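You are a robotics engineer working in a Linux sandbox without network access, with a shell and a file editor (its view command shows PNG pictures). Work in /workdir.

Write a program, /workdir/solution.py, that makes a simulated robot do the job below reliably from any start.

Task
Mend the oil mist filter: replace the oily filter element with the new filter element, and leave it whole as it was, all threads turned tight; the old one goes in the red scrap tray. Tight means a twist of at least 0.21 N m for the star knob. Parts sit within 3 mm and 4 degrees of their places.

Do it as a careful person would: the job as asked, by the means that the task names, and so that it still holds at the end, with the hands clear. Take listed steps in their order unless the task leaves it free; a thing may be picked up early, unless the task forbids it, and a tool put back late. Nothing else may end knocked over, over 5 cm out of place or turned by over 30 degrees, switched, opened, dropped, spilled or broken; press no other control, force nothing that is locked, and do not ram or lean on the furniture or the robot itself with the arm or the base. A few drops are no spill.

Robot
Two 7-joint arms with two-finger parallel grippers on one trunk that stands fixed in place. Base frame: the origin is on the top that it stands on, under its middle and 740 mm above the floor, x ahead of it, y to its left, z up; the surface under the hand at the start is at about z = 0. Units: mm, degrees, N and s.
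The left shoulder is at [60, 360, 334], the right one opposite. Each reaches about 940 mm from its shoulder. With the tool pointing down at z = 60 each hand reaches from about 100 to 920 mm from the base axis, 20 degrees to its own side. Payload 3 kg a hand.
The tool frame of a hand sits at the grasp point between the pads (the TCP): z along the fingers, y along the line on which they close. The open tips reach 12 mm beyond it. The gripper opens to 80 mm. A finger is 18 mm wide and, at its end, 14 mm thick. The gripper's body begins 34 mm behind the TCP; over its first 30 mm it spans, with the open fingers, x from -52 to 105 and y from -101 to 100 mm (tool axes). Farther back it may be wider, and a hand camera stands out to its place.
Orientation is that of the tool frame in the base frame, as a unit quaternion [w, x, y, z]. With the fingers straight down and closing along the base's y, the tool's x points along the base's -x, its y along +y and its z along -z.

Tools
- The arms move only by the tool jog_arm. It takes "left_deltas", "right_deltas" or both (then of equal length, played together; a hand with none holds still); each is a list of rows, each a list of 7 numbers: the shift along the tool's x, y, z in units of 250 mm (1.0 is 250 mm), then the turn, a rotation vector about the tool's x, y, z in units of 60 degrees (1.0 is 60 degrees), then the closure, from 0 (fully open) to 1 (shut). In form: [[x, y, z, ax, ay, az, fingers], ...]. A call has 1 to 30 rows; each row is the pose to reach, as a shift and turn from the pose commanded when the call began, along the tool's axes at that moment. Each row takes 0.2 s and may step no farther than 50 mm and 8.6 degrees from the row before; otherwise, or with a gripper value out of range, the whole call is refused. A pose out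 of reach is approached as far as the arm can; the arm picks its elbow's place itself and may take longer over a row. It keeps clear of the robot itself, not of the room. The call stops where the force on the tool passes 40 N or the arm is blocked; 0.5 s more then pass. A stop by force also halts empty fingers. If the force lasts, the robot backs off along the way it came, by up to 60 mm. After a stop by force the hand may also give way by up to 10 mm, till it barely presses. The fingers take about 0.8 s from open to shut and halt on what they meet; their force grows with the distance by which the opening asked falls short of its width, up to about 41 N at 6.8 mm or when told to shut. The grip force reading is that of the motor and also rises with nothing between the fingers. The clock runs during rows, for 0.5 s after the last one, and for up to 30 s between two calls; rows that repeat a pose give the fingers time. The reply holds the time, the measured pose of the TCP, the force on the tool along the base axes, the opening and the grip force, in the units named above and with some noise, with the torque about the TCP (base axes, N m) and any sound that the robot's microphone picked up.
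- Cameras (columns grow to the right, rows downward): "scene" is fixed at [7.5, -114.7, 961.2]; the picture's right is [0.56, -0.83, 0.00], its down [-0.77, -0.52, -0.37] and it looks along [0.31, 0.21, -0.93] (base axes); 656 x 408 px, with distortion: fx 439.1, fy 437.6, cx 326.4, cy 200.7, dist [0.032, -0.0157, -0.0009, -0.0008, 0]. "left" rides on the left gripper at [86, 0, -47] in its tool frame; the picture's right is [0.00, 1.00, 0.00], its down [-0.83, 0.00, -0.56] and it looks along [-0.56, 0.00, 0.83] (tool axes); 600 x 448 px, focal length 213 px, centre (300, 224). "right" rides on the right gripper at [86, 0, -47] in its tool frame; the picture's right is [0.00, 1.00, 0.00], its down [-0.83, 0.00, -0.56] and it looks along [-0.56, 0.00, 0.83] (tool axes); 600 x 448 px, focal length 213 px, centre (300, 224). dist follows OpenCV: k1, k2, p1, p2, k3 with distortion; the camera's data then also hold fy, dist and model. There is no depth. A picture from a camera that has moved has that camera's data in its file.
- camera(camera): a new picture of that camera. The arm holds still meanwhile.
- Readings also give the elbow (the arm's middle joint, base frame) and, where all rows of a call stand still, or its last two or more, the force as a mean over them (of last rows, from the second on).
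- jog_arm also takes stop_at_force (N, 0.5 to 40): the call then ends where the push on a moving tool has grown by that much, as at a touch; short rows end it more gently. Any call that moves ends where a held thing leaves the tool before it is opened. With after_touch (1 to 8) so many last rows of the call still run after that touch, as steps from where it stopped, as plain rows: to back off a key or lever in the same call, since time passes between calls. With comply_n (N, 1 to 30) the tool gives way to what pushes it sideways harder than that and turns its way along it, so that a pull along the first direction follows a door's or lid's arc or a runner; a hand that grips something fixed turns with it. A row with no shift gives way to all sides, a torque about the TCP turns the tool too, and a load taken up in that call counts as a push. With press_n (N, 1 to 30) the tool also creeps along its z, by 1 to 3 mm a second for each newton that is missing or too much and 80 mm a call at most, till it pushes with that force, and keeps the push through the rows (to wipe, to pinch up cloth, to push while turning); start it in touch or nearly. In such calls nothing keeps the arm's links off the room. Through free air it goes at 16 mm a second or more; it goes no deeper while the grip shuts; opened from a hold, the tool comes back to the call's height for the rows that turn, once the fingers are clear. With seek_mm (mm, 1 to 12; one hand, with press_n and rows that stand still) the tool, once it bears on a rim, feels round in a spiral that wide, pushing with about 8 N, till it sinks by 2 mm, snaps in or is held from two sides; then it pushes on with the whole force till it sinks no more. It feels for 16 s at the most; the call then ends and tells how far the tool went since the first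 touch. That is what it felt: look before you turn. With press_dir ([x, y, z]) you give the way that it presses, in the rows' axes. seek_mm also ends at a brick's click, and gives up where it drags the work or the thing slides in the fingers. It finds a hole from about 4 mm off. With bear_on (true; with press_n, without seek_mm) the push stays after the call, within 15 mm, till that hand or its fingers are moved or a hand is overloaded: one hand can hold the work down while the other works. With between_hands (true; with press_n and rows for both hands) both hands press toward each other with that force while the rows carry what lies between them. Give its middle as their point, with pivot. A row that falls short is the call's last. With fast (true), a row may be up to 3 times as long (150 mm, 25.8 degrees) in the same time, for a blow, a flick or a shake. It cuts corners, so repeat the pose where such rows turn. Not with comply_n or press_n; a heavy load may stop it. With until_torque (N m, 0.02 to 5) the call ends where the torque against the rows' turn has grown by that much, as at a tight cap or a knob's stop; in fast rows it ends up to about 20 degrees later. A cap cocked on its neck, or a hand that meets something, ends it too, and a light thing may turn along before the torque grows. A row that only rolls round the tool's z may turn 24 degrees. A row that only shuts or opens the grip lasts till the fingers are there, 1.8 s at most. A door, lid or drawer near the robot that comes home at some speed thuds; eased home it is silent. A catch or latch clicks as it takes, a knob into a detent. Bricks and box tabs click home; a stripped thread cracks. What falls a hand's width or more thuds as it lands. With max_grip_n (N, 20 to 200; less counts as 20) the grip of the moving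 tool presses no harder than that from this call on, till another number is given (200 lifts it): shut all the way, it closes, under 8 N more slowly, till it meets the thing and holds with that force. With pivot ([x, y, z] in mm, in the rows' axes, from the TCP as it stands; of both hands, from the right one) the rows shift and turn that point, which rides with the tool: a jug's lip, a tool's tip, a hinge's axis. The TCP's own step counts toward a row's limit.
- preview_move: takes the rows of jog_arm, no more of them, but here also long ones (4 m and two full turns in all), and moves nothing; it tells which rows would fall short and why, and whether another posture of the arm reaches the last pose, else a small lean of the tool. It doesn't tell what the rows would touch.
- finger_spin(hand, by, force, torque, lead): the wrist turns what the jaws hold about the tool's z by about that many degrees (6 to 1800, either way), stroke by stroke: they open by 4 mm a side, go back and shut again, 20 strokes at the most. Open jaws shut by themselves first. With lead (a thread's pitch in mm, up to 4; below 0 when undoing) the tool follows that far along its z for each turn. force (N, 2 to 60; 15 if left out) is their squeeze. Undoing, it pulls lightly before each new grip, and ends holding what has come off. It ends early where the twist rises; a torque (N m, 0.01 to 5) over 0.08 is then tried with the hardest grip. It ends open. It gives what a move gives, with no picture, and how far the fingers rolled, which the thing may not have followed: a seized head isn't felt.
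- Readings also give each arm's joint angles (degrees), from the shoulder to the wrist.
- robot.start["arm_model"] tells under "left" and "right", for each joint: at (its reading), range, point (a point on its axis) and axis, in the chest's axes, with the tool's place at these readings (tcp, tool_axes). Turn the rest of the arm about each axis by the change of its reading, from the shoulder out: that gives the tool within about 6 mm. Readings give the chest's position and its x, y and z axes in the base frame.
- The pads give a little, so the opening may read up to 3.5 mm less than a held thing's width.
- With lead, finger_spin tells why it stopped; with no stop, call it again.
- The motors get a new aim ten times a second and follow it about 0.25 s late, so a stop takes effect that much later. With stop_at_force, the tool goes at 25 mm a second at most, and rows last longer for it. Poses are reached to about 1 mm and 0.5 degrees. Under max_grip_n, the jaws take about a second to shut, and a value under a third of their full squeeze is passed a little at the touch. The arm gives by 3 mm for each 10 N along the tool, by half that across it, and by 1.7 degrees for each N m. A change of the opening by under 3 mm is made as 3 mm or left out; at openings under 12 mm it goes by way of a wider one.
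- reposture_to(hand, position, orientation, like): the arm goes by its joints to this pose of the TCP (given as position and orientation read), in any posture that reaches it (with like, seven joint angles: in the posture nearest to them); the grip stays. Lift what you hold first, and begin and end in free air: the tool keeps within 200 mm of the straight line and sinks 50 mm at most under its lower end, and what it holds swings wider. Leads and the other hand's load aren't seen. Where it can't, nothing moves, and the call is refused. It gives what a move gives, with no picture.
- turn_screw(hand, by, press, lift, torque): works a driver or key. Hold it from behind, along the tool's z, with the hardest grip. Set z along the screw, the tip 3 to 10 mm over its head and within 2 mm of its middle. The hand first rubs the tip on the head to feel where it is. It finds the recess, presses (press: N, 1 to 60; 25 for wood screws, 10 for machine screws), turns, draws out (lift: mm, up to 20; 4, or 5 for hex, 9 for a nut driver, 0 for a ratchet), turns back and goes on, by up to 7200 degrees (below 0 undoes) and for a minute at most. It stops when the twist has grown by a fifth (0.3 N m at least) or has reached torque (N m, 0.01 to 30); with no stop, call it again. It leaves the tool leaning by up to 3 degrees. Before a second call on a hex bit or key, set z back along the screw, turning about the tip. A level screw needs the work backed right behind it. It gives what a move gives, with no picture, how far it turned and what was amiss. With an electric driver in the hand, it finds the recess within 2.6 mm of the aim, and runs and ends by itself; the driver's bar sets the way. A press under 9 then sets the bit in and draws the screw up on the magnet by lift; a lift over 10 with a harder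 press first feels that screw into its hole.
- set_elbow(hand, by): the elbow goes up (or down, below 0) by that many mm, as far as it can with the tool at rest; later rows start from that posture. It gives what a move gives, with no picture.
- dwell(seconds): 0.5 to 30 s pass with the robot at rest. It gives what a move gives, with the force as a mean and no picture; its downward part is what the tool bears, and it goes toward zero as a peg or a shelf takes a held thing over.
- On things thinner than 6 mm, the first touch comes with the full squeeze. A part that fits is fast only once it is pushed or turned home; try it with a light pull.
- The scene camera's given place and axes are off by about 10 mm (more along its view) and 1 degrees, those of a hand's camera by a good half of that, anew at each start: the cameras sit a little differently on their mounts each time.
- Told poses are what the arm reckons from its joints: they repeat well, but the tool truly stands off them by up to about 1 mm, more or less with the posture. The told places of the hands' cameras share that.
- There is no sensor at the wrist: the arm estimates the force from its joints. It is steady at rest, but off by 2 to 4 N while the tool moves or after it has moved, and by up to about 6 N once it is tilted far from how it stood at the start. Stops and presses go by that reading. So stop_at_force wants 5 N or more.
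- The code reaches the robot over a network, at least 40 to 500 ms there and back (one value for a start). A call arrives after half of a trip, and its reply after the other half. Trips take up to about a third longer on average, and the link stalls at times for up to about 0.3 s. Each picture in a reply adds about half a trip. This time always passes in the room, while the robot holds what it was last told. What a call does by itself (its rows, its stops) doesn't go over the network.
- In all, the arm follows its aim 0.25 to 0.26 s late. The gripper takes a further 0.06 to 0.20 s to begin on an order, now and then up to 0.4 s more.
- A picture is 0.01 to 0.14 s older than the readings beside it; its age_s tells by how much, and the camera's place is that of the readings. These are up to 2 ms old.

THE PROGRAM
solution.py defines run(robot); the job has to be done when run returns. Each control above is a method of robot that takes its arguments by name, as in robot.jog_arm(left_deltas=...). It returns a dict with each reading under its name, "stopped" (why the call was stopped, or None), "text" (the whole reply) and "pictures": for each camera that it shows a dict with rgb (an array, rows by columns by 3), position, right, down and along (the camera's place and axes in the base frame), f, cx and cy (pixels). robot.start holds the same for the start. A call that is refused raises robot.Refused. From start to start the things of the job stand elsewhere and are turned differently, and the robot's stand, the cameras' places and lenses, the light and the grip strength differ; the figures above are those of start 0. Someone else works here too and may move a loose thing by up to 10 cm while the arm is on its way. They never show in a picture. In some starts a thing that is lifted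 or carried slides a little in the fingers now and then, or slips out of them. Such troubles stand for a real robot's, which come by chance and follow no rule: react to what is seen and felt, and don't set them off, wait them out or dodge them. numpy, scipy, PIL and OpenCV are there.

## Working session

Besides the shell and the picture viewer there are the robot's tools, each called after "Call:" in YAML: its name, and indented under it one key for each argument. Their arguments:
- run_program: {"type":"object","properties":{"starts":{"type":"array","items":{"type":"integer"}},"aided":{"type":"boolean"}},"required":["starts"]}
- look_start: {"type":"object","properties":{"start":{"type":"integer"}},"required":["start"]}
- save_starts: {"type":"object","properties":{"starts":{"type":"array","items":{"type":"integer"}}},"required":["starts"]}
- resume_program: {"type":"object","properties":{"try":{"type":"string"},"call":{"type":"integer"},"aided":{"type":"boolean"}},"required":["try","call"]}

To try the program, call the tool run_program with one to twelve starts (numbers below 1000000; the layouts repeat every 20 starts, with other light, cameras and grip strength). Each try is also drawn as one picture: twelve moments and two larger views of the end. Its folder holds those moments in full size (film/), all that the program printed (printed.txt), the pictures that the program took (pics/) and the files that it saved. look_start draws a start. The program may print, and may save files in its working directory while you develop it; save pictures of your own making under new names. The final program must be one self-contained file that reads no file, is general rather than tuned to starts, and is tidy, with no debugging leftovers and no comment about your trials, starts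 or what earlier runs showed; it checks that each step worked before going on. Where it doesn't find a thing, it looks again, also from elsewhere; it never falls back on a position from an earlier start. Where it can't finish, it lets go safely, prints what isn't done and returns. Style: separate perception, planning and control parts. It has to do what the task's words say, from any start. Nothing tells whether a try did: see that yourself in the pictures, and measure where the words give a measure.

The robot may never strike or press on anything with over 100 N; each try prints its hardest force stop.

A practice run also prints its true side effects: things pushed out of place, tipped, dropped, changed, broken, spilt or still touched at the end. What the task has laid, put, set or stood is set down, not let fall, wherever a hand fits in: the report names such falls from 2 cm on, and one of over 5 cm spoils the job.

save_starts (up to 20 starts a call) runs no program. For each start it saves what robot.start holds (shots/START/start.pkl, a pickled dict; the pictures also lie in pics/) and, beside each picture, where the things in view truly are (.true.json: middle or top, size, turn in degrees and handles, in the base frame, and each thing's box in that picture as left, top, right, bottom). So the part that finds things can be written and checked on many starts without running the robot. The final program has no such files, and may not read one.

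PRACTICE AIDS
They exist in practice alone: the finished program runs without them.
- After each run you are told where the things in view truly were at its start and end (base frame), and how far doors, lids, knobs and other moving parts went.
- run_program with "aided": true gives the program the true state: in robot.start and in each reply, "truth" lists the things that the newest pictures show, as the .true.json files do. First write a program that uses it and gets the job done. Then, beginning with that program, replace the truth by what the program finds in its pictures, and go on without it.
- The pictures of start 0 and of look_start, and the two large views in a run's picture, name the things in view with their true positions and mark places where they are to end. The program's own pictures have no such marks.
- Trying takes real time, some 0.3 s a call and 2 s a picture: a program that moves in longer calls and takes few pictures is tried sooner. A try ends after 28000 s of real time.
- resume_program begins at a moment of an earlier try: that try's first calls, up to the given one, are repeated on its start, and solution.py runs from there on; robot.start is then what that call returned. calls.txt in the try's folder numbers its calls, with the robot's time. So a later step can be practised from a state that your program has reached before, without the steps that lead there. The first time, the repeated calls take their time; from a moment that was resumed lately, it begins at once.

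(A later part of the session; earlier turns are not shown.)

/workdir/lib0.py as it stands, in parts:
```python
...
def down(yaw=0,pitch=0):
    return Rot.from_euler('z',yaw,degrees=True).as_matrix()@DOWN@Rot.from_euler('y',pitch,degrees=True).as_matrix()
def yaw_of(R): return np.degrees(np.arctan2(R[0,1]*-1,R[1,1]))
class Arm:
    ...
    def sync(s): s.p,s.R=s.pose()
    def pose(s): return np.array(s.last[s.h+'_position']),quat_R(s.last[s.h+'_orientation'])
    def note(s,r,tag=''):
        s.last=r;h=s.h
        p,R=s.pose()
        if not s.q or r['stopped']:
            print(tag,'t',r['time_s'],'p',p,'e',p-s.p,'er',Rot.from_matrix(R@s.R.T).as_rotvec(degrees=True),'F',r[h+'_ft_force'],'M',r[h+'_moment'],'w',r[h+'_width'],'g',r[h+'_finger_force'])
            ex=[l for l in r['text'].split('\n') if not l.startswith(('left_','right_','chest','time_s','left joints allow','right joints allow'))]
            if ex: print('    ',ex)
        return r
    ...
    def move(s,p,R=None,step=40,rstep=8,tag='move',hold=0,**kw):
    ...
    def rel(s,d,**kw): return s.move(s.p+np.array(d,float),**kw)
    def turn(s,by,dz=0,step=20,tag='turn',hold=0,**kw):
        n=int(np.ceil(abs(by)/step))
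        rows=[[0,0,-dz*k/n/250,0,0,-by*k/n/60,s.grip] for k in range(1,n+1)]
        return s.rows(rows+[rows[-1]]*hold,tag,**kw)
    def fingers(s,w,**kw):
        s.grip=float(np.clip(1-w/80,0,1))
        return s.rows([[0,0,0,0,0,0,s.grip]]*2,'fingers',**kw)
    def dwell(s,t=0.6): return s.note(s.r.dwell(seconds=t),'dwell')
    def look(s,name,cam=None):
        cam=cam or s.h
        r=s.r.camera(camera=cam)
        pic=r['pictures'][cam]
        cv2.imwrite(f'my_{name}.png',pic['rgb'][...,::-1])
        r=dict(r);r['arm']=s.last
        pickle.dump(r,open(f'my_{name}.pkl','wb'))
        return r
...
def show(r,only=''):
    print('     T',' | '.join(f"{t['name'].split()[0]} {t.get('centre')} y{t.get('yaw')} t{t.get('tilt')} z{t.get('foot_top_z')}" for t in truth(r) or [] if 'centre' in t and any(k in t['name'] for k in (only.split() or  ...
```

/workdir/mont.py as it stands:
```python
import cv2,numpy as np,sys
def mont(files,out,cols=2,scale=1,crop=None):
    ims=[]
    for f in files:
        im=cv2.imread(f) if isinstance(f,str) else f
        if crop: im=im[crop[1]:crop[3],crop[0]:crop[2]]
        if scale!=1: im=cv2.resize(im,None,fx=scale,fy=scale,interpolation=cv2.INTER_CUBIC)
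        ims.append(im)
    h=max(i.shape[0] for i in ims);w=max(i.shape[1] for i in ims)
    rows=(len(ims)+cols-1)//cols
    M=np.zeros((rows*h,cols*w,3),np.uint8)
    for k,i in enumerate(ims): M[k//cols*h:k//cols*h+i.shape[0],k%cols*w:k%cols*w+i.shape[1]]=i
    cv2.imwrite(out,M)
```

Call:
run_program:
  starts: [0]
  aided: true

```text
start 0: the program ran to its end; ended at 63 s after 52 calls; force stops 0; side effects: none; picture: runs/005_start0/film.png
truly, at the start (base frame, mm): new filter element middle [329.0, 192.0, 28.0], turned 135.0 degrees; filter dome middle [260.0, 0.0, 72.0], turned -90.0 degrees; star knob middle [260.0, 0.0, 122.0], turned -90.0 degrees; oily filter element middle [260.0, 0.0, 62.0], turned -90.0 degrees; tray top [291.0, -182.0, 4.0], turned -116.0 degrees; filter leaflet middle [529.0, -18.0, 133.0], turned -100.0 degrees; red scrap tray middle [291.0, -182.0, 14.0], turned -116.0 degrees
truly, at the end (base frame, mm): new filter element middle [329.0, 192.0, 28.0], turned 135.0 degrees; pressure disc middle [260.0, 0.0, 95.0], turned -90.0 degrees; filter dome middle [260.0, 0.0, 72.0], turned -90.0 degrees; star knob middle [260.0, 0.0, 122.0], turned -144.0 degrees; oily filter element middle [260.0, 0.0, 62.0], turned -90.0 degrees; tray top [291.0, -182.0, 4.0], turned -116.0 degrees; red scrap tray middle [291.0, -182.0, 14.0], turned -116.0 degrees; filter leaflet middle [529.0, -18.0, 133.0], turned -100.0 degrees
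r [-0.1   0.13  0.26] F [-1.5, -1.7, 3.2] M [0.01, -0.23, 0.25] w 32.1 g 40.9
turn t 41.2 p [259.5   0.2 129.2] e [-0.5  0.2  0.2] er [0.02 0.11 0.39] F [1.7, 1.9, 0.7] M [0.03, 0.01, 0.35] w 32.1 g 41.3
turn t 42.4 p [259.5   0.3 129.2] e [-0.5  0.3  0.2] er [0.02 0.11 0.3 ] F [-2.3, -3.8, 6.6] M [0.41, -0.3, 0.15] w 32.1 g 41.4
turn t 43.5 p [259.5   0.3 129.2] e [-0.5  0.3  0.2] er [0.02 0.11 0.29] F [0.7, -2.7, 4.4] M [0.62, 0.09, 0.16] w 32.1 g 41.2
turn t 44.7 p [259.5   0.3 129.2] e [-0.5  0.3  0.2] er [0.17 0.19 0.45] F [-0.2, -2.8, 5.9] M [0.48, 0.15, 0.23] w 32.1 g 40.9
     T star [260.0, 0.0, 122.0] y-118.0 t0 z[109.0, 135.0]
turn t 46.0 p [259.6   0.3 129.2] e [-0.4  0.3  0.2] er [0.21 0.29 0.81] F [-3.0, -2.8, 3.7] M [0.38, -0.25, 0.12] w 32.1 g 41.2
turn t 47.1 p [259.5   0.4 129.2] e [-0.5  0.4  0.2] er [0.   0.   0.74] F [0.8, 1.1, 1.6] M [-0.16, -0.03, 0.33] w 32.1 g 40.9
turn t 48.2 p [259.5   0.4 129.2] e [-0.5  0.4  0.2] er [0.   0.   0.59] F [0.0, -2.2, 4.2] M [0.25, -0.07, 0.12] w 31.6 g 39.5
turn t 49.4 p [259.4   0.5 129.2] e [-0.6  0.5  0.2] er [0.05 0.1  0.46] F [0.2, 0.2, 2.2] M [0.21, -0.03, 0.17] w 31.3 g 37.6
turn t 50.5 p [259.7   0.2 129.2] e [-0.3  0.2  0.2] er [ 0.1  -0.05  1.  ] F [1.8, 2.2, 1.5] M [0.01, -0.39, 0.32] w 31.3 g 37.7
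turn t 54.4 p [259.8   0.1 129.2] e [-0.2  0.1  0.2] er [-0.1   0.06  0.82] F [2.5, 2.6, -1.0] M [0.02, -0.28, 0.28] w 31.3 g 37.8
     T star [260.0, 0.0, 122.0] y-133.0 t0 z[109.0, 135.0]
turn t 55.7 p [259.8   0.1 129.2] e [-0.2  0.1  0.2] er [-0.04  0.16  0.89] F [-0.4, 0.0, 2.8] M [0.0, -0.6, 0.47] w 31.3 g 38.2
turn t 56.8 p [259.8   0.1 129.2] e [-0.2  0.1  0.2] er [0.13 0.19 1.35] F [3.8, 2.1, -1.0] M [-0.19, 0.08, 0.66] w 31.6 g 38.5
turn t 58.1 p [259.8   0.3 129.2] e [-0.2  0.3  0.2] er [-0.09  0.07  1.01] F [3.7, 2.0, -1.2] M [-0.17, 0.35, 0.73] w 31.6 g 39.1
turn t 59.2 p [259.7   0.8 129.2] e [-0.3  0.8  0.2] er [0.   0.   0.87] F [-0.5, 0.7, 4.1] M [0.23, -0.27, 0.51] w 32.1 g 40.9
turn t 60.4 p [260.   -0.3 129.2] e [ 0.  -0.3  0.2] er [0.32 0.01 0.84] F [1.2, 0.0, 0.5] M [0.09, 0.44, 0.43] w 32.1 g 40.8
turn t 61.5 p [260.   -0.3 129.2] e [ 0.  -0.3  0.2] er [0.16 0.   0.49] F [3.3, 2.3, -0.2] M [-0.26, 0.51, 0.32] w 32.1 g 40.3
     T star [260.0, 0.0, 122.0] y-144.0 t0 z[109.0, 135.0]
fingers t 62.8 p [260.   -0.3 129.2] e [ 0.  -0.3  0.2] er [ 0.16  0.   -0.  ] F [1.6, 1.9, -0.9] M [-0.17, 0.19, -0.11] w 50.0 g 0.0
     T star [260.0, 0.0, 122.0] y-144.0 t0 z[109.0, 135.0]
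```

```bash
cd /workdir; head -32 runs/005_start0/printed.txt
```

```text
move t 1.8 p [299.8 329.4 379.7] e [-0.2 -0.6 -0.3] er [-0.34 -0.11 -0.11] F [-1.1, -3.3, 0.2] M [0.43, -0.11, 0.11] w 79.9 g 0.0
move t 3.3 p [300.  -49.8 349.6] e [ 0.   0.2 -0.4] er [-0.11 -0.23 -0.11] F [1.3, -1.4, 0.3] M [0.3, 0.14, -0.12] w 79.9 g 0.1
move t 5.0 p [259.2  -0.  170.3] e [-0.8 -0.   0.3] er [-0.11  0.    0.  ] F [0.8, 0.0, 0.7] M [-0.07, 0.15, 0.21] w 79.9 g 0.0
dwell t 6.6 p [259.3  -0.  170.4] e [-0.7 -0.   0.4] er [0. 0. 0.] F [0.7, 0.1, 0.6] M [-0.08, 0.15, 0.2] w 79.9 g 0.0
dwell t 10.1 p [259.4  -0.  170.4] e [-0.6 -0.   0.4] er [0. 0. 0.] F [0.7, 0.0, 0.7] M [-0.08, 0.14, 0.2] w 79.9 g 0.1
move t 10.9 p [260.1   0.7 170.4] e [-0.1  0.7  0.4] er [0. 0. 0.] F [-0.6, 0.7, 0.6] M [-0.18, -0.07, 0.17] w 79.9 g 0.0
move t 11.6 p [260.8   0.1 170.1] e [0.4 0.1 0.1] er [0. 0. 0.] F [0.7, 2.0, 0.0] M [-0.34, 0.1, 0.17] w 79.9 g 0.0
move t 12.4 p [260.6   0.3 170. ] e [0.  0.3 0. ] er [0. 0. 0.] F [0.9, 1.9, 0.0] M [-0.34, 0.13, 0.16] w 79.9 g 0.0
move t 13.1 p [260.6   0.2 170. ] e [-0.2  0.2  0. ] er [0. 0. 0.] F [0.8, 1.8, 0.0] M [-0.33, 0.11, 0.17] w 79.9 g 0.1
move t 13.9 p [260.6   0.2 170. ] e [-0.4  0.2  0. ] er [0. 0. 0.] F [0.7, 1.8, 0.1] M [-0.33, 0.11, 0.17] w 79.9 g 0.0
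move t 14.6 p [260.6   0.2 170. ] e [-0.2  0.2  0. ] er [0. 0. 0.] F [0.8, 1.9, -0.1] M [-0.35, 0.13, 0.18] w 79.9 g 0.0
move t 15.4 p [260.6   0.2 170. ] e [0.  0.2 0. ] er [0. 0. 0.] F [0.8, 1.8, 0.0] M [-0.34, 0.12, 0.17] w 79.9 g 0.1
move t 16.1 p [260.6   0.2 170. ] e [0.2 0.2 0. ] er [0. 0. 0.] F [0.8, 1.9, 0.1] M [-0.34, 0.12, 0.18] w 79.9 g 0.0
move t 17.0 p [260.6   0.2 170. ] e [0.4 0.2 0. ] er [0. 0. 0.] F [0.9, 1.9, -0.1] M [-0.34, 0.13, 0.17] w 79.9 g 0.1
move t 17.8 p [260.6   0.2 170. ] e [0.6 0.2 0. ] er [0. 0. 0.] F [0.9, 2.0, -0.1] M [-0.35, 0.14, 0.17] w 79.9 g 0.0
move t 19.7 p [269.9  -0.1 169.9] e [-0.1 -0.1 -0.1] er [0. 0. 0.] F [0.9, 0.3, -0.7] M [-0.15, 0.05, 0.0] w 79.9 g 0.0
move t 21.7 p [260.5   0.3 169.8] e [ 0.5  0.3 -0.2] er [0. 0. 0.] F [0.5, 1.0, 0.2] M [-0.07, 0.03, 0.01] w 79.9 g 0.1
move t 23.6 p [259.9   9.5 169.7] e [-0.1 -0.5 -0.3] er [0. 0. 0.] F [1.7, 0.6, 1.1] M [-0.12, 0.13, -0.01] w 79.9 g 0.1
move t 25.6 p [259.8   0.1 169.7] e [-0.2  0.1 -0.3] er [0. 0. 0.] F [0.7, 0.6, 0.3] M [-0.11, 0.09, -0.06] w 79.9 g 0.1
move t 27.9 p [259.5   0.4 129.3] e [-0.5  0.4  0.3] er [0. 0. 0.] F [2.0, 1.2, 0.0] M [-0.19, 0.16, -0.01] w 79.9 g 0.1
fingers t 29.5 p [259.5   0.2 129.3] e [-0.5  0.2  0.3] er [0. 0. 0.] F [1.0, 0.5, 0.8] M [-0.31, 0.05, -0.01] w 32.1 g 40.8
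dwell t 30.8 p [259.5   0.2 129.3] e [-0.5  0.2  0.3] er [-0.11  0.    0.  ] F [1.6, 0.9, -0.2] M [-0.19, 0.13, 0.01] w 32.1 g 40.9
turn t 31.9 p [259.5   0.2 129.3] e [-0.5  0.2  0.3] er [-0.11  0.    0.05] F [1.1, 1.0, 1.5] M [-0.22, 0.19, 0.12] w 32.1 g 42.2
turn t 33.1 p [259.5   0.2 129.2] e [-0.5  0.2  0.2] er [ 0.    0.   -0.01] F [2.2, 0.5, 2.1] M [0.03, 0.39, 0.06] w 32.1 g 41.0
turn t 34.2 p [259.5   0.2 129.2] e [-0.5  0.2  0.2] er [-0.11  0.01  0.16] F [1.3, -1.1, 4.0] M [-0.11, 0.16, 0.09] w 32.1 g 40.9
turn t 35.4 p [259.5   0.2 129.2] e [-0.5  0.2  0.2] er [-0.11  0.01  0.2 ] F [-0.2, -0.5, 3.1] M [-0.12, -0.04, 0.29] w 32.1 g 40.8
turn t 36.5 p [259.5   0.2 129.2] e [-0.5  0.2  0.2] er [-0.11  0.01  0.24] F [3.2, 0.3, 0.2] M [0.16, 0.51, 0.17] w 32.1 g 41.1
turn t 37.7 p [259.5   0.2 129.2] e [-0.5  0.2  0.2] er [-0.11  0.01  0.29] F [4.4, 1.4, 0.5] M [-0.05, 0.35, 0.34] w 32.1 g 41.1
     T star [260.0, 0.0, 122.0] y-102.0 t0 z[109.0, 135.0]
turn t 39.0 p [259.5   0.2 129.3] e [-0.5  0.2  0.3] er [0.   0.   0.45] F [2.2, 1.8, -0.5] M [-0.11, -0.03, 0.32] w 32.1 g 41.0
turn t 40.1 p [259.5   0.2 129.2] e [-0.5  0.2  0.2] er [-0.1   0.13  0.26] F [-1.5, -1.7, 3.2] M [0.01, -0.23, 0.25] w 32.1 g 40.9
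turn t 41.2 p [259.5   0.2 129.2] e [-0.5  0.2  0.2] er [0.02 0.11 0.39] F [1.7, 1.9, 0.7] M [0.03, 0.01, 0.35] w 32.1 g 41.3
```

```bash
cd /workdir; cat > e1.py <<'E'
def run(robot):
    a=Arm(robot,'right'); b=Arm(robot,'left');a.q=b.q=True
    b.move([300,330,380],down())
    a.last=b.last
    a.move([300,-50,350],down())
    a.move([260,0,170],down(90))
    a.move([260,0,127],down(90),step=5)
    a.q=False
    a.fingers(0)
    for k in range(3):
        a.turn(-45,step=2,until_torque=0.3+0.1*k)
        print('yaw',yaw_of(a.pose()[1]))
        show(a.look('t'),'knob')
        a.dwell()
    a.fingers(50)
    for tq in (0.3,0.6,1.0,3.0):
        a.note(robot.finger_spin(hand='right',by=90,lead=1.0,torque=tq,force=40),'spin');a.sync()
        show(a.look('t'),'knob')
E
cat lib0.py e1.py > solution.py
```

```text
(no output)
```

Call:
run_program:
  starts: [0]
  aided: true

```text
start 0: the program ran to its end; ended at 88 s after 23 calls; force stops 0; side effects: none; picture: runs/006_start0/film.png
truly, at the start (base frame, mm): new filter element middle [329.0, 192.0, 28.0], turned 135.0 degrees; filter dome middle [260.0, 0.0, 72.0], turned -90.0 degrees; star knob middle [260.0, 0.0, 122.0], turned -90.0 degrees; oily filter element middle [260.0, 0.0, 62.0], turned -90.0 degrees; tray top [291.0, -182.0, 4.0], turned -116.0 degrees; filter leaflet middle [529.0, -18.0, 133.0], turned -100.0 degrees; red scrap tray middle [291.0, -182.0, 14.0], turned -116.0 degrees
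truly, at the end (base frame, mm): new filter element middle [329.0, 192.0, 28.0], turned 135.0 degrees; pressure disc middle [260.0, 0.0, 95.0], turned -90.0 degrees; filter dome middle [260.0, 0.0, 72.0], turned -90.0 degrees; star knob middle [260.0, 0.0, 122.0], turned -147.0 degrees; oily filter element middle [260.0, 0.0, 62.0], turned -90.0 degrees; tray top [291.0, -182.0, 4.0], turned -116.0 degrees; red scrap tray middle [291.0, -182.0, 14.0], turned -116.0 degrees; filter leaflet middle [529.0, -18.0, 133.0], turned -100.0 degrees
 41.1
     ['stopped in row 14 (right hand): the torque grew by the amount asked; the commanded pose is now the measured one']
yaw 65.75951678509986
     T star [260.0, 0.0, 122.0] y-114.0 t0 z[109.0, 135.0]
dwell t 17.5 p [259.9   0.2 127.4] e [0. 0. 0.] er [-0.06  0.1   0.25] F [1.8, -0.3, 0.1] M [-0.15, -0.31, -0.06] w 32.1 g 41.3
turn t 19.9 p [259.9   0.2 127.3] e [ 0.   0.  -0.1] er [-0.14  0.14 38.32] F [2.2, 1.6, 1.4] M [0.0, 0.71, -0.17] w 32.1 g 41.7
     ['stopped in row 5 (right hand): the torque grew by the amount asked; the commanded pose is now the measured one']
yaw 59.07761367362066
     T star [260.0, 0.0, 122.0] y-120.0 t0 z[109.0, 135.0]
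dwell t 21.2 p [259.9   0.2 127.3] e [0. 0. 0.] er [-0.    0.    0.26] F [0.1, -0.8, 0.9] M [-0.17, -0.49, 0.07] w 32.1 g 41.4
turn t 22.4 p [260.    0.2 127.3] e [0.1 0.  0. ] er [-0.04  0.08 41.87] F [1.7, 0.0, 0.6] M [0.08, -0.05, -0.24] w 32.1 g 41.6
     ['stopped in row 3 (right hand): the torque grew by the amount asked; the commanded pose is now the measured one']
yaw 55.9495073292967
     T star [260.0, 0.0, 122.0] y-123.0 t0 z[109.0, 135.0]
dwell t 23.7 p [260.    0.2 127.3] e [0. 0. 0.] er [-0.    0.    0.36] F [2.4, 0.1, 0.9] M [0.07, 0.2, -0.16] w 32.1 g 40.7
fingers t 24.8 p [260.    0.2 127.3] e [0. 0. 0.] er [0.1  0.05 0.36] F [1.5, 0.9, 2.1] M [-0.04, 0.19, 0.13] w 50.2 g 0.1
spin t 37.1 p [260.    0.3 126.9] e [ 0.   0.1 -0.4] er [ 0.05  0.15 -0.41] F [0.9, 1.5, -1.3] M [-0.19, 0.05, -0.06] w 49.1 g 0.0
     ['fingers rolled: 0.0', 'strokes: 2', 'stopped: the twist at the wrist rose to the torque asked for']
     T star [260.0, 0.0, 122.0] y-125.0 t0 z[109.0, 135.0]
spin t 51.0 p [260.5   0.3 126.7] e [ 0.5  0.  -0.2] er [  0.03  -0.11 -30.13] F [0.5, 1.5, 1.0] M [-0.08, 0.03, -0.08] w 49.1 g 0.0
     ['fingers rolled: 21.0', 'strokes: 2', 'stopped: the twist at the wrist rose to the torque asked for']
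     T star [260.0, 0.0, 122.0] y-141.0 t0 z[109.0, 135.0]
spin t 65.8 p [260.5  -0.1 126.5] e [ 0.  -0.4 -0.2] er [  0.03  -0.11 -40.47] F [1.2, -1.1, -1.4] M [0.11, 0.15, -0.04] w 48.6 g 0.1
     ['fingers rolled: 41.0', 'strokes: 2', 'stopped: the twist at the wrist rose to the torque asked for']
     T star [260.0, 0.0, 122.0] y-146.0 t0 z[109.0, 135.0]
spin t 88.0 p [260.4   0.3 126. ] e [-0.1  0.4 -0.5] er [-0.03 -0.   32.31] F [0.5, 1.4, -0.7] M [-0.09, -0.02, 0.03] w 48.1 g 0.0
     ['fingers rolled: 90.0', 'strokes: 2']
     T star [260.0, 0.0, 122.0] y-147.0 t0 z[109.0, 135.0]
```

```bash
cd /workdir; head -c 1500 runs/006_start0/printed.txt
```

```text
fingers t 10.5 p [259.8   0.2 127.4] e [-0.2  0.2  0.4] er [-0.   -0.16 -0.16] F [3.7, 0.4, 1.3] M [0.05, 0.13, 0.19] w 32.1 g 40.9
turn t 16.2 p [259.9   0.2 127.4] e [-0.1  0.2  0.4] er [-0.06 -0.15 20.76] F [4.1, 1.3, 0.5] M [0.09, 0.36, -0.32] w 32.1 g 41.1
     ['stopped in row 14 (right hand): the torque grew by the amount asked; the commanded pose is now the measured one']
yaw 65.75951678509986
     T star [260.0, 0.0, 122.0] y-114.0 t0 z[109.0, 135.0]
dwell t 17.5 p [259.9   0.2 127.4] e [0. 0. 0.] er [-0.06  0.1   0.25] F [1.8, -0.3, 0.1] M [-0.15, -0.31, -0.06] w 32.1 g 41.3
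turn t 19.9 p [259.9   0.2 127.3] e [ 0.   0.  -0.1] er [-0.14  0.14 38.32] F [2.2, 1.6, 1.4] M [0.0, 0.71, -0.17] w 32.1 g 41.7
     ['stopped in row 5 (right hand): the torque grew by the amount asked; the commanded pose is now the measured one']
yaw 59.07761367362066
     T star [260.0, 0.0, 122.0] y-120.0 t0 z[109.0, 135.0]
dwell t 21.2 p [259.9   0.2 127.3] e [0. 0. 0.] er [-0.    0.    0.26] F [0.1, -0.8, 0.9] M [-0.17, -0.49, 0.07] w 32.1 g 41.4
turn t 22.4 p [260.    0.2 127.3] e [0.1 0.  0. ] er [-0.04  0.08 41.87] F [1.7, 0.0, 0.6] M [0.08, -0.05, -0.24] w 32.1 g 41.6
     ['stopped in row 3 (right hand): the torque grew by the amount asked; the commanded pose is now the measured one']
yaw 55.9495073292967
     T star [260.0, 0.0, 122.0] y-123.0 t0 z[109.0, 135.0]
dwell t 23.7 p [260.    0.2 127.3] e [0. 0. 0.] er [-0.    0.    0.36] F [2.4, 0.1, 0.9] M [0.07, 0.2, -0.16] w 32.1 g 40.7
```

```bash
cd /workdir; cat > e1.py <<'E'
def run(robot):
    a=Arm(robot,'right'); b=Arm(robot,'left');a.q=b.q=True
    b.move([300,330,380],down())
    a.last=b.last
    a.move([300,-50,350],down())
    a.move([260,0,170],down(0))
    a.move([260,0,129],down(0),step=8)
    for k in range(14):
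        a.fingers(0)
        a.turn(225,dz=225/360)
        z0=a.pose()[0][2]
        r=a.rel([0,0,3],step=1.5,hold=1)
        rise=a.pose()[0][2]-z0
        print(k,'rise',round(rise,1),r['right_ft_force'],r['right_width'])
        if rise>2.2: break
        a.rel([0,0,-3])
        a.fingers(50)
        a.turn(-225)
    a.q=False
    a.rel([0,0,40],step=10)
    a.turn(-225)
    show(a.look('a'))
    a.move([190,100,170]);a.move([190,100,40])
    a.move([190,100,10],step=2,stop_at_force=6)
    show(a.look('b'),'knob')
    a.fingers(60)
    a.rel([0,0,40],step=10);show(a.look('c'),'knob')
    a.fingers(80)
    a.move([190,100,170]);a.move([260,0,150]);show(a.look('d'),'dome')
    a.move([260,0,100],step=10);a.fingers(0);a.look('e')
    a.move([260,0,200],step=10);show(a.look('f'),'dome')
    a.move([190,-90,200]);a.move([190,-90,80]);a.move([190,-90,55],step=2,stop_at_force=6);show(a.look('g'),'dome')
    a.fingers(80);a.rel([0,0,40],step=10);show(a.look('h'),'dome')
    a.move([190,-90,170]);a.move([260,0,150]);a.look('i')
    a.move([260,0,106],step=10);a.look('j')
    a.fingers(0);a.look('k')
    a.move([260,0,170],step=10);show(a.look('l'),'disc')
    a.move([270,115,170]);a.move([270,115,35]);a.move([270,115,10],step=2,stop_at_force=6);show(a.look('m'),'disc')
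    a.fingers(60);a.rel([0,0,40],step=10);show(a.look('n'),'disc');a.fingers(80)
    a.move([270,115,170]);a.move([260,0,150]);a.look('o')
    a.move([260,0,86],step=10);a.fingers(0);a.look('p')
    a.move([260,0,190],step=10);show(a.look('q'),'oily')
    a.move([291,-182,190]);a.move([291,-182,70]);a.move([291,-182,45],step=2,stop_at_force=6);show(a.look('r'),'oily')
    a.fingers(80);a.rel([0,0,40],step=10);a.move([291,-182,170]);a.move([260,0,140]);a.look('s')
    a.move([300,0,140]);a.look('t')
    a.move([225,0,130],down(0,-25));a.look('u')
    a.move([260,0,200],down());show(a.look('v'))
E
cat lib0.py e1.py > solution.py
```

```text
(no output)
```

Call:
run_program:
  starts: [0]
  aided: true

```text
start 0: the program ran to its end; ended at 184 s after 127 calls; force stops 2, the hardest at 40 N; side effects: none; picture: runs/007_start0/film.png
truly, at the start (base frame, mm): new filter element middle [329.0, 192.0, 28.0], turned 135.0 degrees; filter dome middle [260.0, 0.0, 72.0], turned -90.0 degrees; star knob middle [260.0, 0.0, 122.0], turned -90.0 degrees; oily filter element middle [260.0, 0.0, 62.0], turned -90.0 degrees; tray top [291.0, -182.0, 4.0], turned -116.0 degrees; filter leaflet middle [529.0, -18.0, 133.0], turned -100.0 degrees; red scrap tray middle [291.0, -182.0, 14.0], turned -116.0 degrees
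truly, at the end (base frame, mm): new filter element middle [329.0, 192.0, 28.0], turned 135.0 degrees; pressure disc middle [217.0, 112.0, 13.0], turned -71.0 degrees; filter dome middle [188.0, -92.0, 38.0], turned -112.0 degrees; star knob middle [191.0, 100.0, 13.0], turned 135.0 degrees; oily filter element middle [291.0, -182.0, 32.0], turned -89.0 degrees; tray top [291.0, -182.0, 4.0], turned -116.0 degrees; red scrap tray middle [291.0, -182.0, 14.0], turned -116.0 degrees; filter leaflet middle [529.0, -18.0, 133.0], turned -100.0 degrees
t at 40 N']
move t 165.7 p [260.3   0.1 190.4] e [0.3 0.1 0.4] er [0. 0. 0.] F [0.7, 2.5, -1.4] M [-0.32, 0.16, -0.1] w 43.2 g 40.8
     ['stops so far: 2, the hardest at 40 N']
     T oily [261.0, 0.0, 167.0] y-89.0 t0 z[139.0, 195.0]
move t 167.4 p [ 290.3 -181.8  190.2] e [-0.7  0.2  0.2] er [0. 0. 0.] F [0.4, 0.2, -1.4] M [-0.09, 0.03, -0.02] w 43.2 g 40.9
     ['stops so far: 2, the hardest at 40 N']
move t 169.2 p [ 292.2 -182.4   71.2] e [ 1.2 -0.4  1.2] er [-0.46  0.23  0.  ] F [2.0, -1.1, 0.8] M [0.15, 0.17, -0.01] w 43.2 g 41.1
     ['stops so far: 2, the hardest at 40 N']
move t 171.8 p [ 291.3 -182.2   55.4] e [ 0.3 -0.2 10.4] er [-0.23 -0.23  0.  ] F [0.4, 0.1, 0.8] M [-0.03, 0.13, 0.08] w 43.2 g 40.3
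     ['stops so far: 2, the hardest at 40 N', "stopped in row 10 (right hand): the force on the tool changed by as much as was asked; the commanded pose now lies on the row's line, as far along as the tool got"]
     T oily [292.0, -182.0, 32.0] y-89.0 t0 z[4.0, 60.0]
fingers t 173.3 p [ 291.2 -182.2   55.5] e [-0.1  0.   0.1] er [0. 0. 0.] F [0.3, 0.2, 1.1] M [-0.04, 0.12, 0.09] w 79.9 g 0.0
     ['stops so far: 2, the hardest at 40 N']
move t 176.2 p [ 290.9 -181.9   95.1] e [-0.4  0.3 -0.3] er [-0.23  0.34 -0.  ] F [0.9, 0.5, -0.8] M [0.09, 0.2, -0.16] w 79.9 g 0.0
     ['stops so far: 2, the hardest at 40 N']
move t 177.2 p [ 291.7 -182.2  170. ] e [ 0.7 -0.2  0. ] er [-0.    0.23 -0.23] F [2.7, 2.1, 1.0] M [-0.13, 0.27, 0.0] w 79.9 g 0.1
     ['stops so far: 2, the hardest at 40 N']
move t 178.9 p [259.9   0.1 139.9] e [-0.1  0.1 -0.1] er [-0.12  0.34 -0.12] F [-0.8, 0.6, 0.4] M [0.05, -0.08, -0.05] w 79.9 g 0.1
     ['stops so far: 2, the hardest at 40 N']
move t 179.7 p [300.8  -0.3 140.3] e [ 0.8 -0.3  0.3] er [-0.12  0.34 -0.12] F [0.4, 1.3, 1.1] M [-0.11, 0.02, 0.1] w 79.9 g 0.1
     ['stops so far: 2, the hardest at 40 N']
move t 182.0 p [225.   -0.3 130.7] e [ 0.  -0.3  0.7] er [-0.05  0.04  0.22] F [0.8, 0.2, 0.7] M [0.02, 0.32, 0.07] w 79.9 g 0.1
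     ['stops so far: 2, the hardest at 40 N']
move t 183.8 p [260.7  -0.2 200.7] e [ 0.7 -0.2  0.7] er [ 0.    0.34 -0.23] F [-0.2, 1.2, 0.3] M [-0.25, -0.09, 0.01] w 79.9 g 0.0
     ['stops so far: 2, the hardest at 40 N']
     T new [329.0, 192.0, 28.0] y135.0 t0 z[0.0, 56.0] | pressure [217.0, 112.0, 13.0] y-71.0 t139 z[-13.0, 39.0] | filter [188.0, -92.0, 38.0] y-112.0 t0 z[0.0, 76.0] | star [191.0, 100.0, 13.0] y135.0 t0 z[0.0, 26.0] | oily [291.0, -182.0, 32.0] y-89.0 t0 z[4.0, 60.0]
```

```bash
cd /workdir; grep -v "^move" runs/007_start0/printed.txt | sed 's/ e \[.*\] F/ F/' | cut -c1-200; grep -B1 "stopped" runs/007_start0/printed.txt | grep ^move | cut -c1-150; python3 -c "
from mont import *
mont([f'runs/007_start0/my_{n}.png' for n in 'abcdefghijklmnopqrstuv'],'v/a.png',8,1,(180,70,420,400))"
```

```text
0 rise 0.0 [4.5, 4.6, -9.5] 32.1
1 rise 0.0 [3.7, 3.9, -8.4] 31.3
2 rise 0.0 [-1.6, 0.0, -7.8] 32.1
3 rise 0.0 [1.6, 4.9, -8.9] 31.3
4 rise 0.0 [1.9, 3.2, -9.5] 32.1
5 rise 0.0 [2.0, 5.6, -10.8] 31.3
6 rise 0.0 [4.1, 2.9, -10.1] 32.1
7 rise 0.0 [3.5, 3.1, -8.8] 31.3
8 rise 0.0 [1.3, 3.3, -5.7] 32.1
9 rise 2.8 [1.0, 0.3, 0.6] 31.3
turn t 113.7 p [260.4   0.1 178.4] F [0.9, 0.3, -1.1] M [-0.08, 0.0, 0.01] w 31.3 g 41.1
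     T new [329.0, 192.0, 28.0] y135.0 t0 z[0.0, 56.0] | filter [260.0, 0.0, 72.0] y-90.0 t0 z[34.0, 110.0] | star [261.0, 0.0, 172.0] y136.0 t0 z[159.0, 185.0] | oily [260.0, 0.0, 62.0] y-90.0 t0 z[3
     ["stopped in row 13 (right hand): the force on the tool changed by as much as was asked; the commanded pose now lies on the row's line, as far along as the tool got"]
     T star [191.0, 100.0, 13.0] y135.0 t0 z[0.0, 26.0]
fingers t 121.1 p [190.3 100.1  19.5] F [1.9, 1.2, -0.2] M [-0.12, 0.22, 0.0] w 60.2 g 0.1
     T star [191.0, 100.0, 13.0] y135.0 t0 z[0.0, 26.0]
fingers t 123.9 p [189.6 100.   59. ] F [0.9, -0.5, 2.8] M [-0.04, 0.16, -0.26] w 79.9 g 0.1
     T filter [260.0, 0.0, 72.0] y-90.0 t0 z[34.0, 110.0]
fingers t 130.1 p [259.7   0.3 100. ] F [2.1, 0.1, 1.6] M [-0.12, 0.31, 0.1] w 57.5 g 40.4
     T filter [260.0, 0.0, 172.0] y-90.0 t0 z[134.0, 210.0]
     ["stopped in row 6 (right hand): the force on the tool changed by as much as was asked; the commanded pose now lies on the row's line, as far along as the tool got"]
     T filter [190.0, -90.0, 45.0] y-90.0 t1 z[7.0, 84.0]
fingers t 138.6 p [189.3 -89.6  73.6] F [1.9, -1.2, -0.8] M [0.14, 0.17, 0.12] w 79.4 g 0.0
     T filter [188.0, -92.0, 38.0] y-112.0 t0 z[0.0, 76.0]
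fingers t 145.9 p [260.7  -0.7 106.5] F [-0.3, 3.3, -0.1] M [-0.19, -0.01, -0.02] w 17.0 g 41.1
     T pressure [259.0, -1.0, 159.0] y-90.0 t0 z[149.0, 169.0]
     ['stops so far: 1, the hardest at 40 N', 'stopped in row 4 (right hand): the force on the tool passed its limit at 40 N (the readings are from after the stop); the commanded pose is now the measu
     ['stops so far: 1, the hardest at 40 N', "stopped in row 3 (right hand): the force on the tool changed by as much as was asked; the commanded pose now lies on the row's line, as far along as the 
     T pressure [270.0, 115.0, 41.0] y-90.0 t1 z[30.0, 51.0]
fingers t 153.7 p [270.4 115.8  52.3] F [2.2, 2.5, 2.3] M [-0.34, 0.24, 0.16] w 59.7 g 0.1
     ['stops so far: 1, the hardest at 40 N']
     ['stops so far: 1, the hardest at 40 N']
     T pressure [217.0, 112.0, 13.0] y-71.0 t139 z[-13.0, 39.0]
fingers t 156.5 p [270.1 114.4  91.6] F [0.8, 1.1, 0.5] M [-0.16, 0.21, -0.1] w 79.7 g 0.1
     ['stops so far: 1, the hardest at 40 N']
     ['stops so far: 1, the hardest at 40 N']
     ['stops so far: 1, the hardest at 40 N']
     ['stops so far: 2, the hardest at 40 N', 'stopped in row 7 (right hand): the force on the tool passed its limit at 40 N (the readings are from after the stop); the commanded pose is now the measu
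fingers t 162.9 p [259.8  -0.5  85.4] F [-0.6, 0.6, -0.3] M [-0.14, -0.15, -0.09] w 43.2 g 40.9
     ['stops so far: 2, the hardest at 40 N']
     ['stops so far: 2, the hardest at 40 N']
     T oily [261.0, 0.0, 167.0] y-89.0 t0 z[139.0, 195.0]
     ['stops so far: 2, the hardest at 40 N']
     ['stops so far: 2, the hardest at 40 N']
     ['stops so far: 2, the hardest at 40 N', "stopped in row 10 (right hand): the force on the tool changed by as much as was asked; the commanded pose now lies on the row's line, as far along as the
     T oily [292.0, -182.0, 32.0] y-89.0 t0 z[4.0, 60.0]
fingers t 173.3 p [ 291.2 -182.2   55.5] F [0.3, 0.2, 1.1] M [-0.04, 0.12, 0.09] w 79.9 g 0.0
     ['stops so far: 2, the hardest at 40 N']
     ['stops so far: 2, the hardest at 40 N']
     ['stops so far: 2, the hardest at 40 N']
     ['stops so far: 2, the hardest at 40 N']
     ['stops so far: 2, the hardest at 40 N']
     ['stops so far: 2, the hardest at 40 N']
     ['stops so far: 2, the hardest at 40 N']
     T new [329.0, 192.0, 28.0] y135.0 t0 z[0.0, 56.0] | pressure [217.0, 112.0, 13.0] y-71.0 t139 z[-13.0, 39.0] | filter [188.0, -92.0, 38.0] y-112.0 t0 z[0.0, 76.0] | star [191.0, 100.0, 13.0] y135
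move t 119.7 p [190.3 100.1  19.5] e [0.3 0.1 9.5] er [-0.   -0.11  0.11] F [2.0, 1.0, 0.5] M [-0.13, 0.25, 0.01] w 31.3 g 40.9
move t 137.4 p [189.4 -89.6  73.6] e [-0.6  0.4 18.6] er [-0.11 -0.   -0.  ] F [1.9, -1.1, -0.4] M [0.13, 0.16, 0.11] w 57.5 g 40.8
move t 151.0 p [271.  115.5  54. ] e [ 1.   0.5 19. ] er [-0.23  0.57 -0.12] F [1.9, 4.0, 0.4] M [-0.37, 0.1, 0.03] w 17.0 g 41.2
move t 152.3 p [271.  115.3  52.3] e [ 1.   0.3 42.3] er [-0.46 -0.    0.  ] F [1.6, 1.8, 1.3] M [-0.21, 0.17, 0.12] w 17.0 g 41.5
move t 161.0 p [259.8  -0.5  85.3] e [-0.2 -0.5 -0.7] er [ 0.57 -0.11  0.11] F [-0.5, 0.4, 0.2] M [-0.13, -0.14, -0.1] w 79.7 g 0.1
move t 171.8 p [ 291.3 -182.2   55.4] e [ 0.3 -0.2 10.4] er [-0.23 -0.23  0.  ] F [0.4, 0.1, 0.8] M [-0.03, 0.13, 0.08] w 43.2 g 40.3
```

View /workdir/v/a.png

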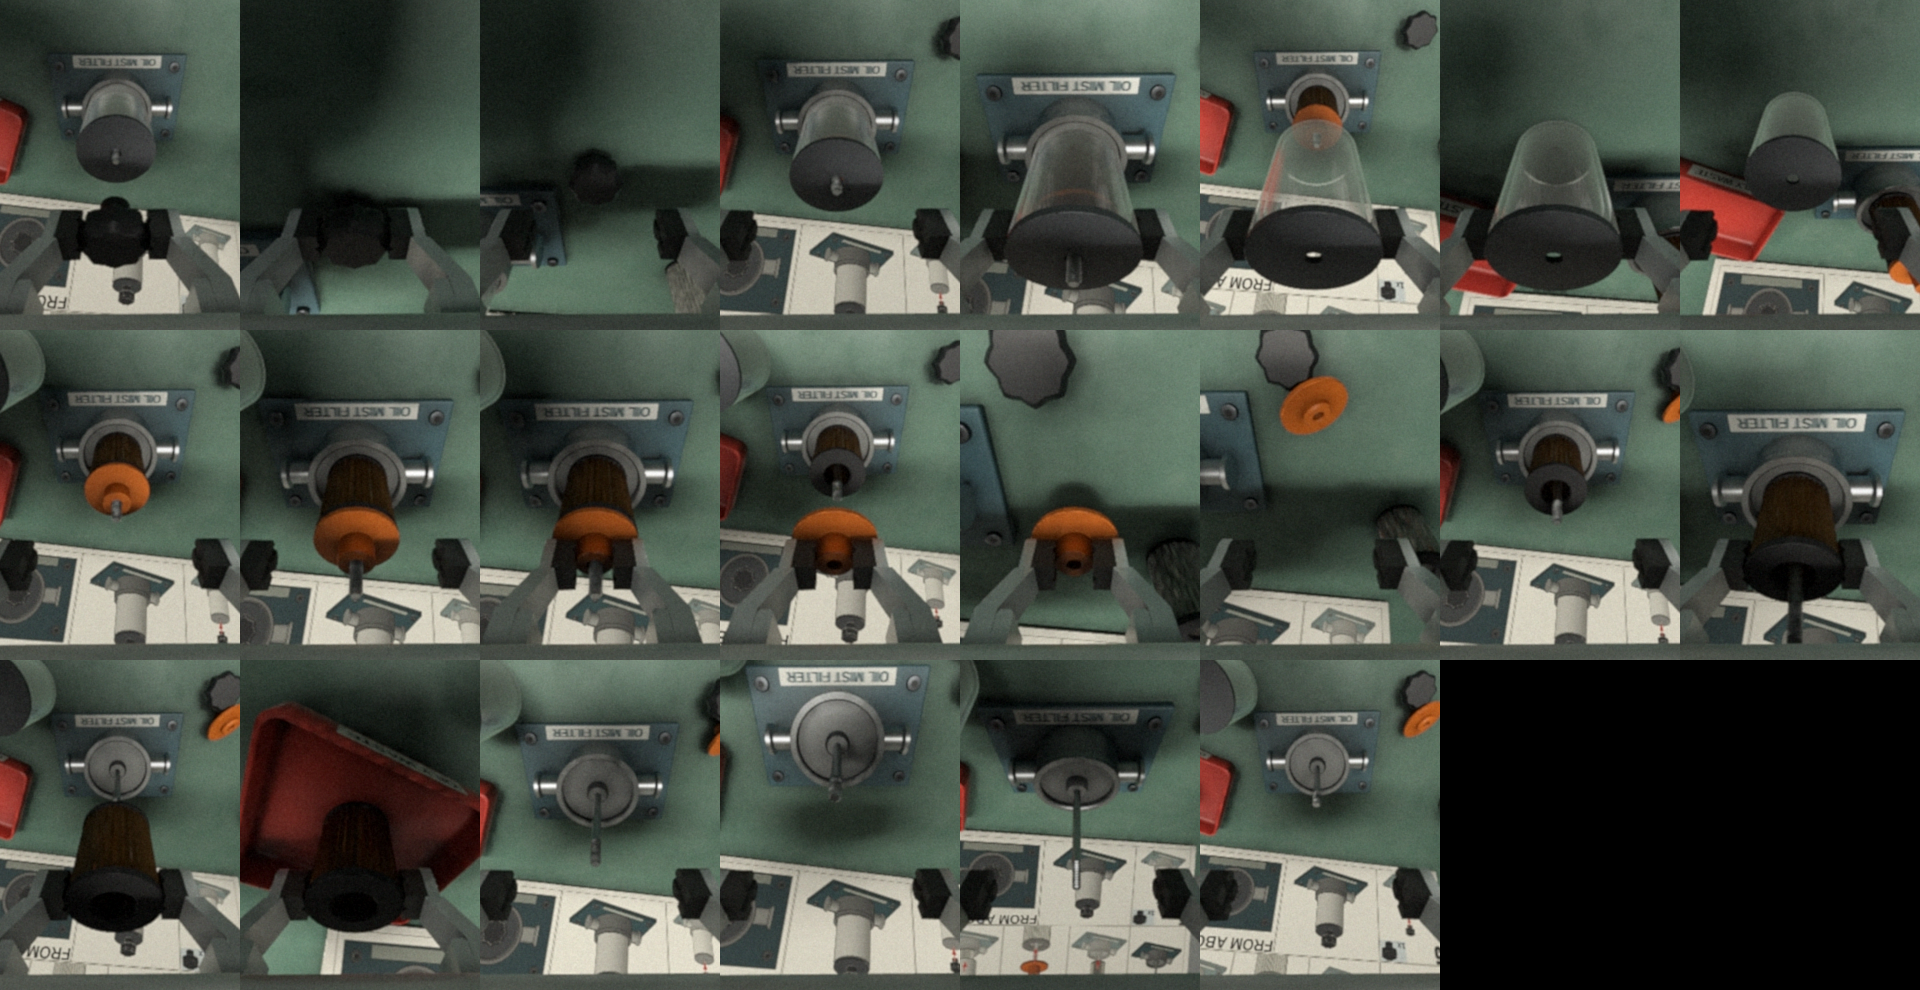

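```bash
cd /workdir; python3 -c "
from mont import *
def g(n,c):
    im=cv2.imread(f'runs/007_start0/my_{n}.png')[c[1]:c[3],c[0]:c[2]]
    im=(255*(im/255.)**0.7).astype(np.uint8)
    return cv2.resize(im,None,fx=3,fy=3,interpolation=cv2.INTER_CUBIC)
mont([g('t',(200,40,400,240)),g('u',(200,110,400,310)),g('j',(200,160,400,360)),g('e',(200,180,400,380)),g('a',(200,160,400,360)),g('p',(200,190,400,390))],'v/a.png',3)"
```

```text
(no output)
```

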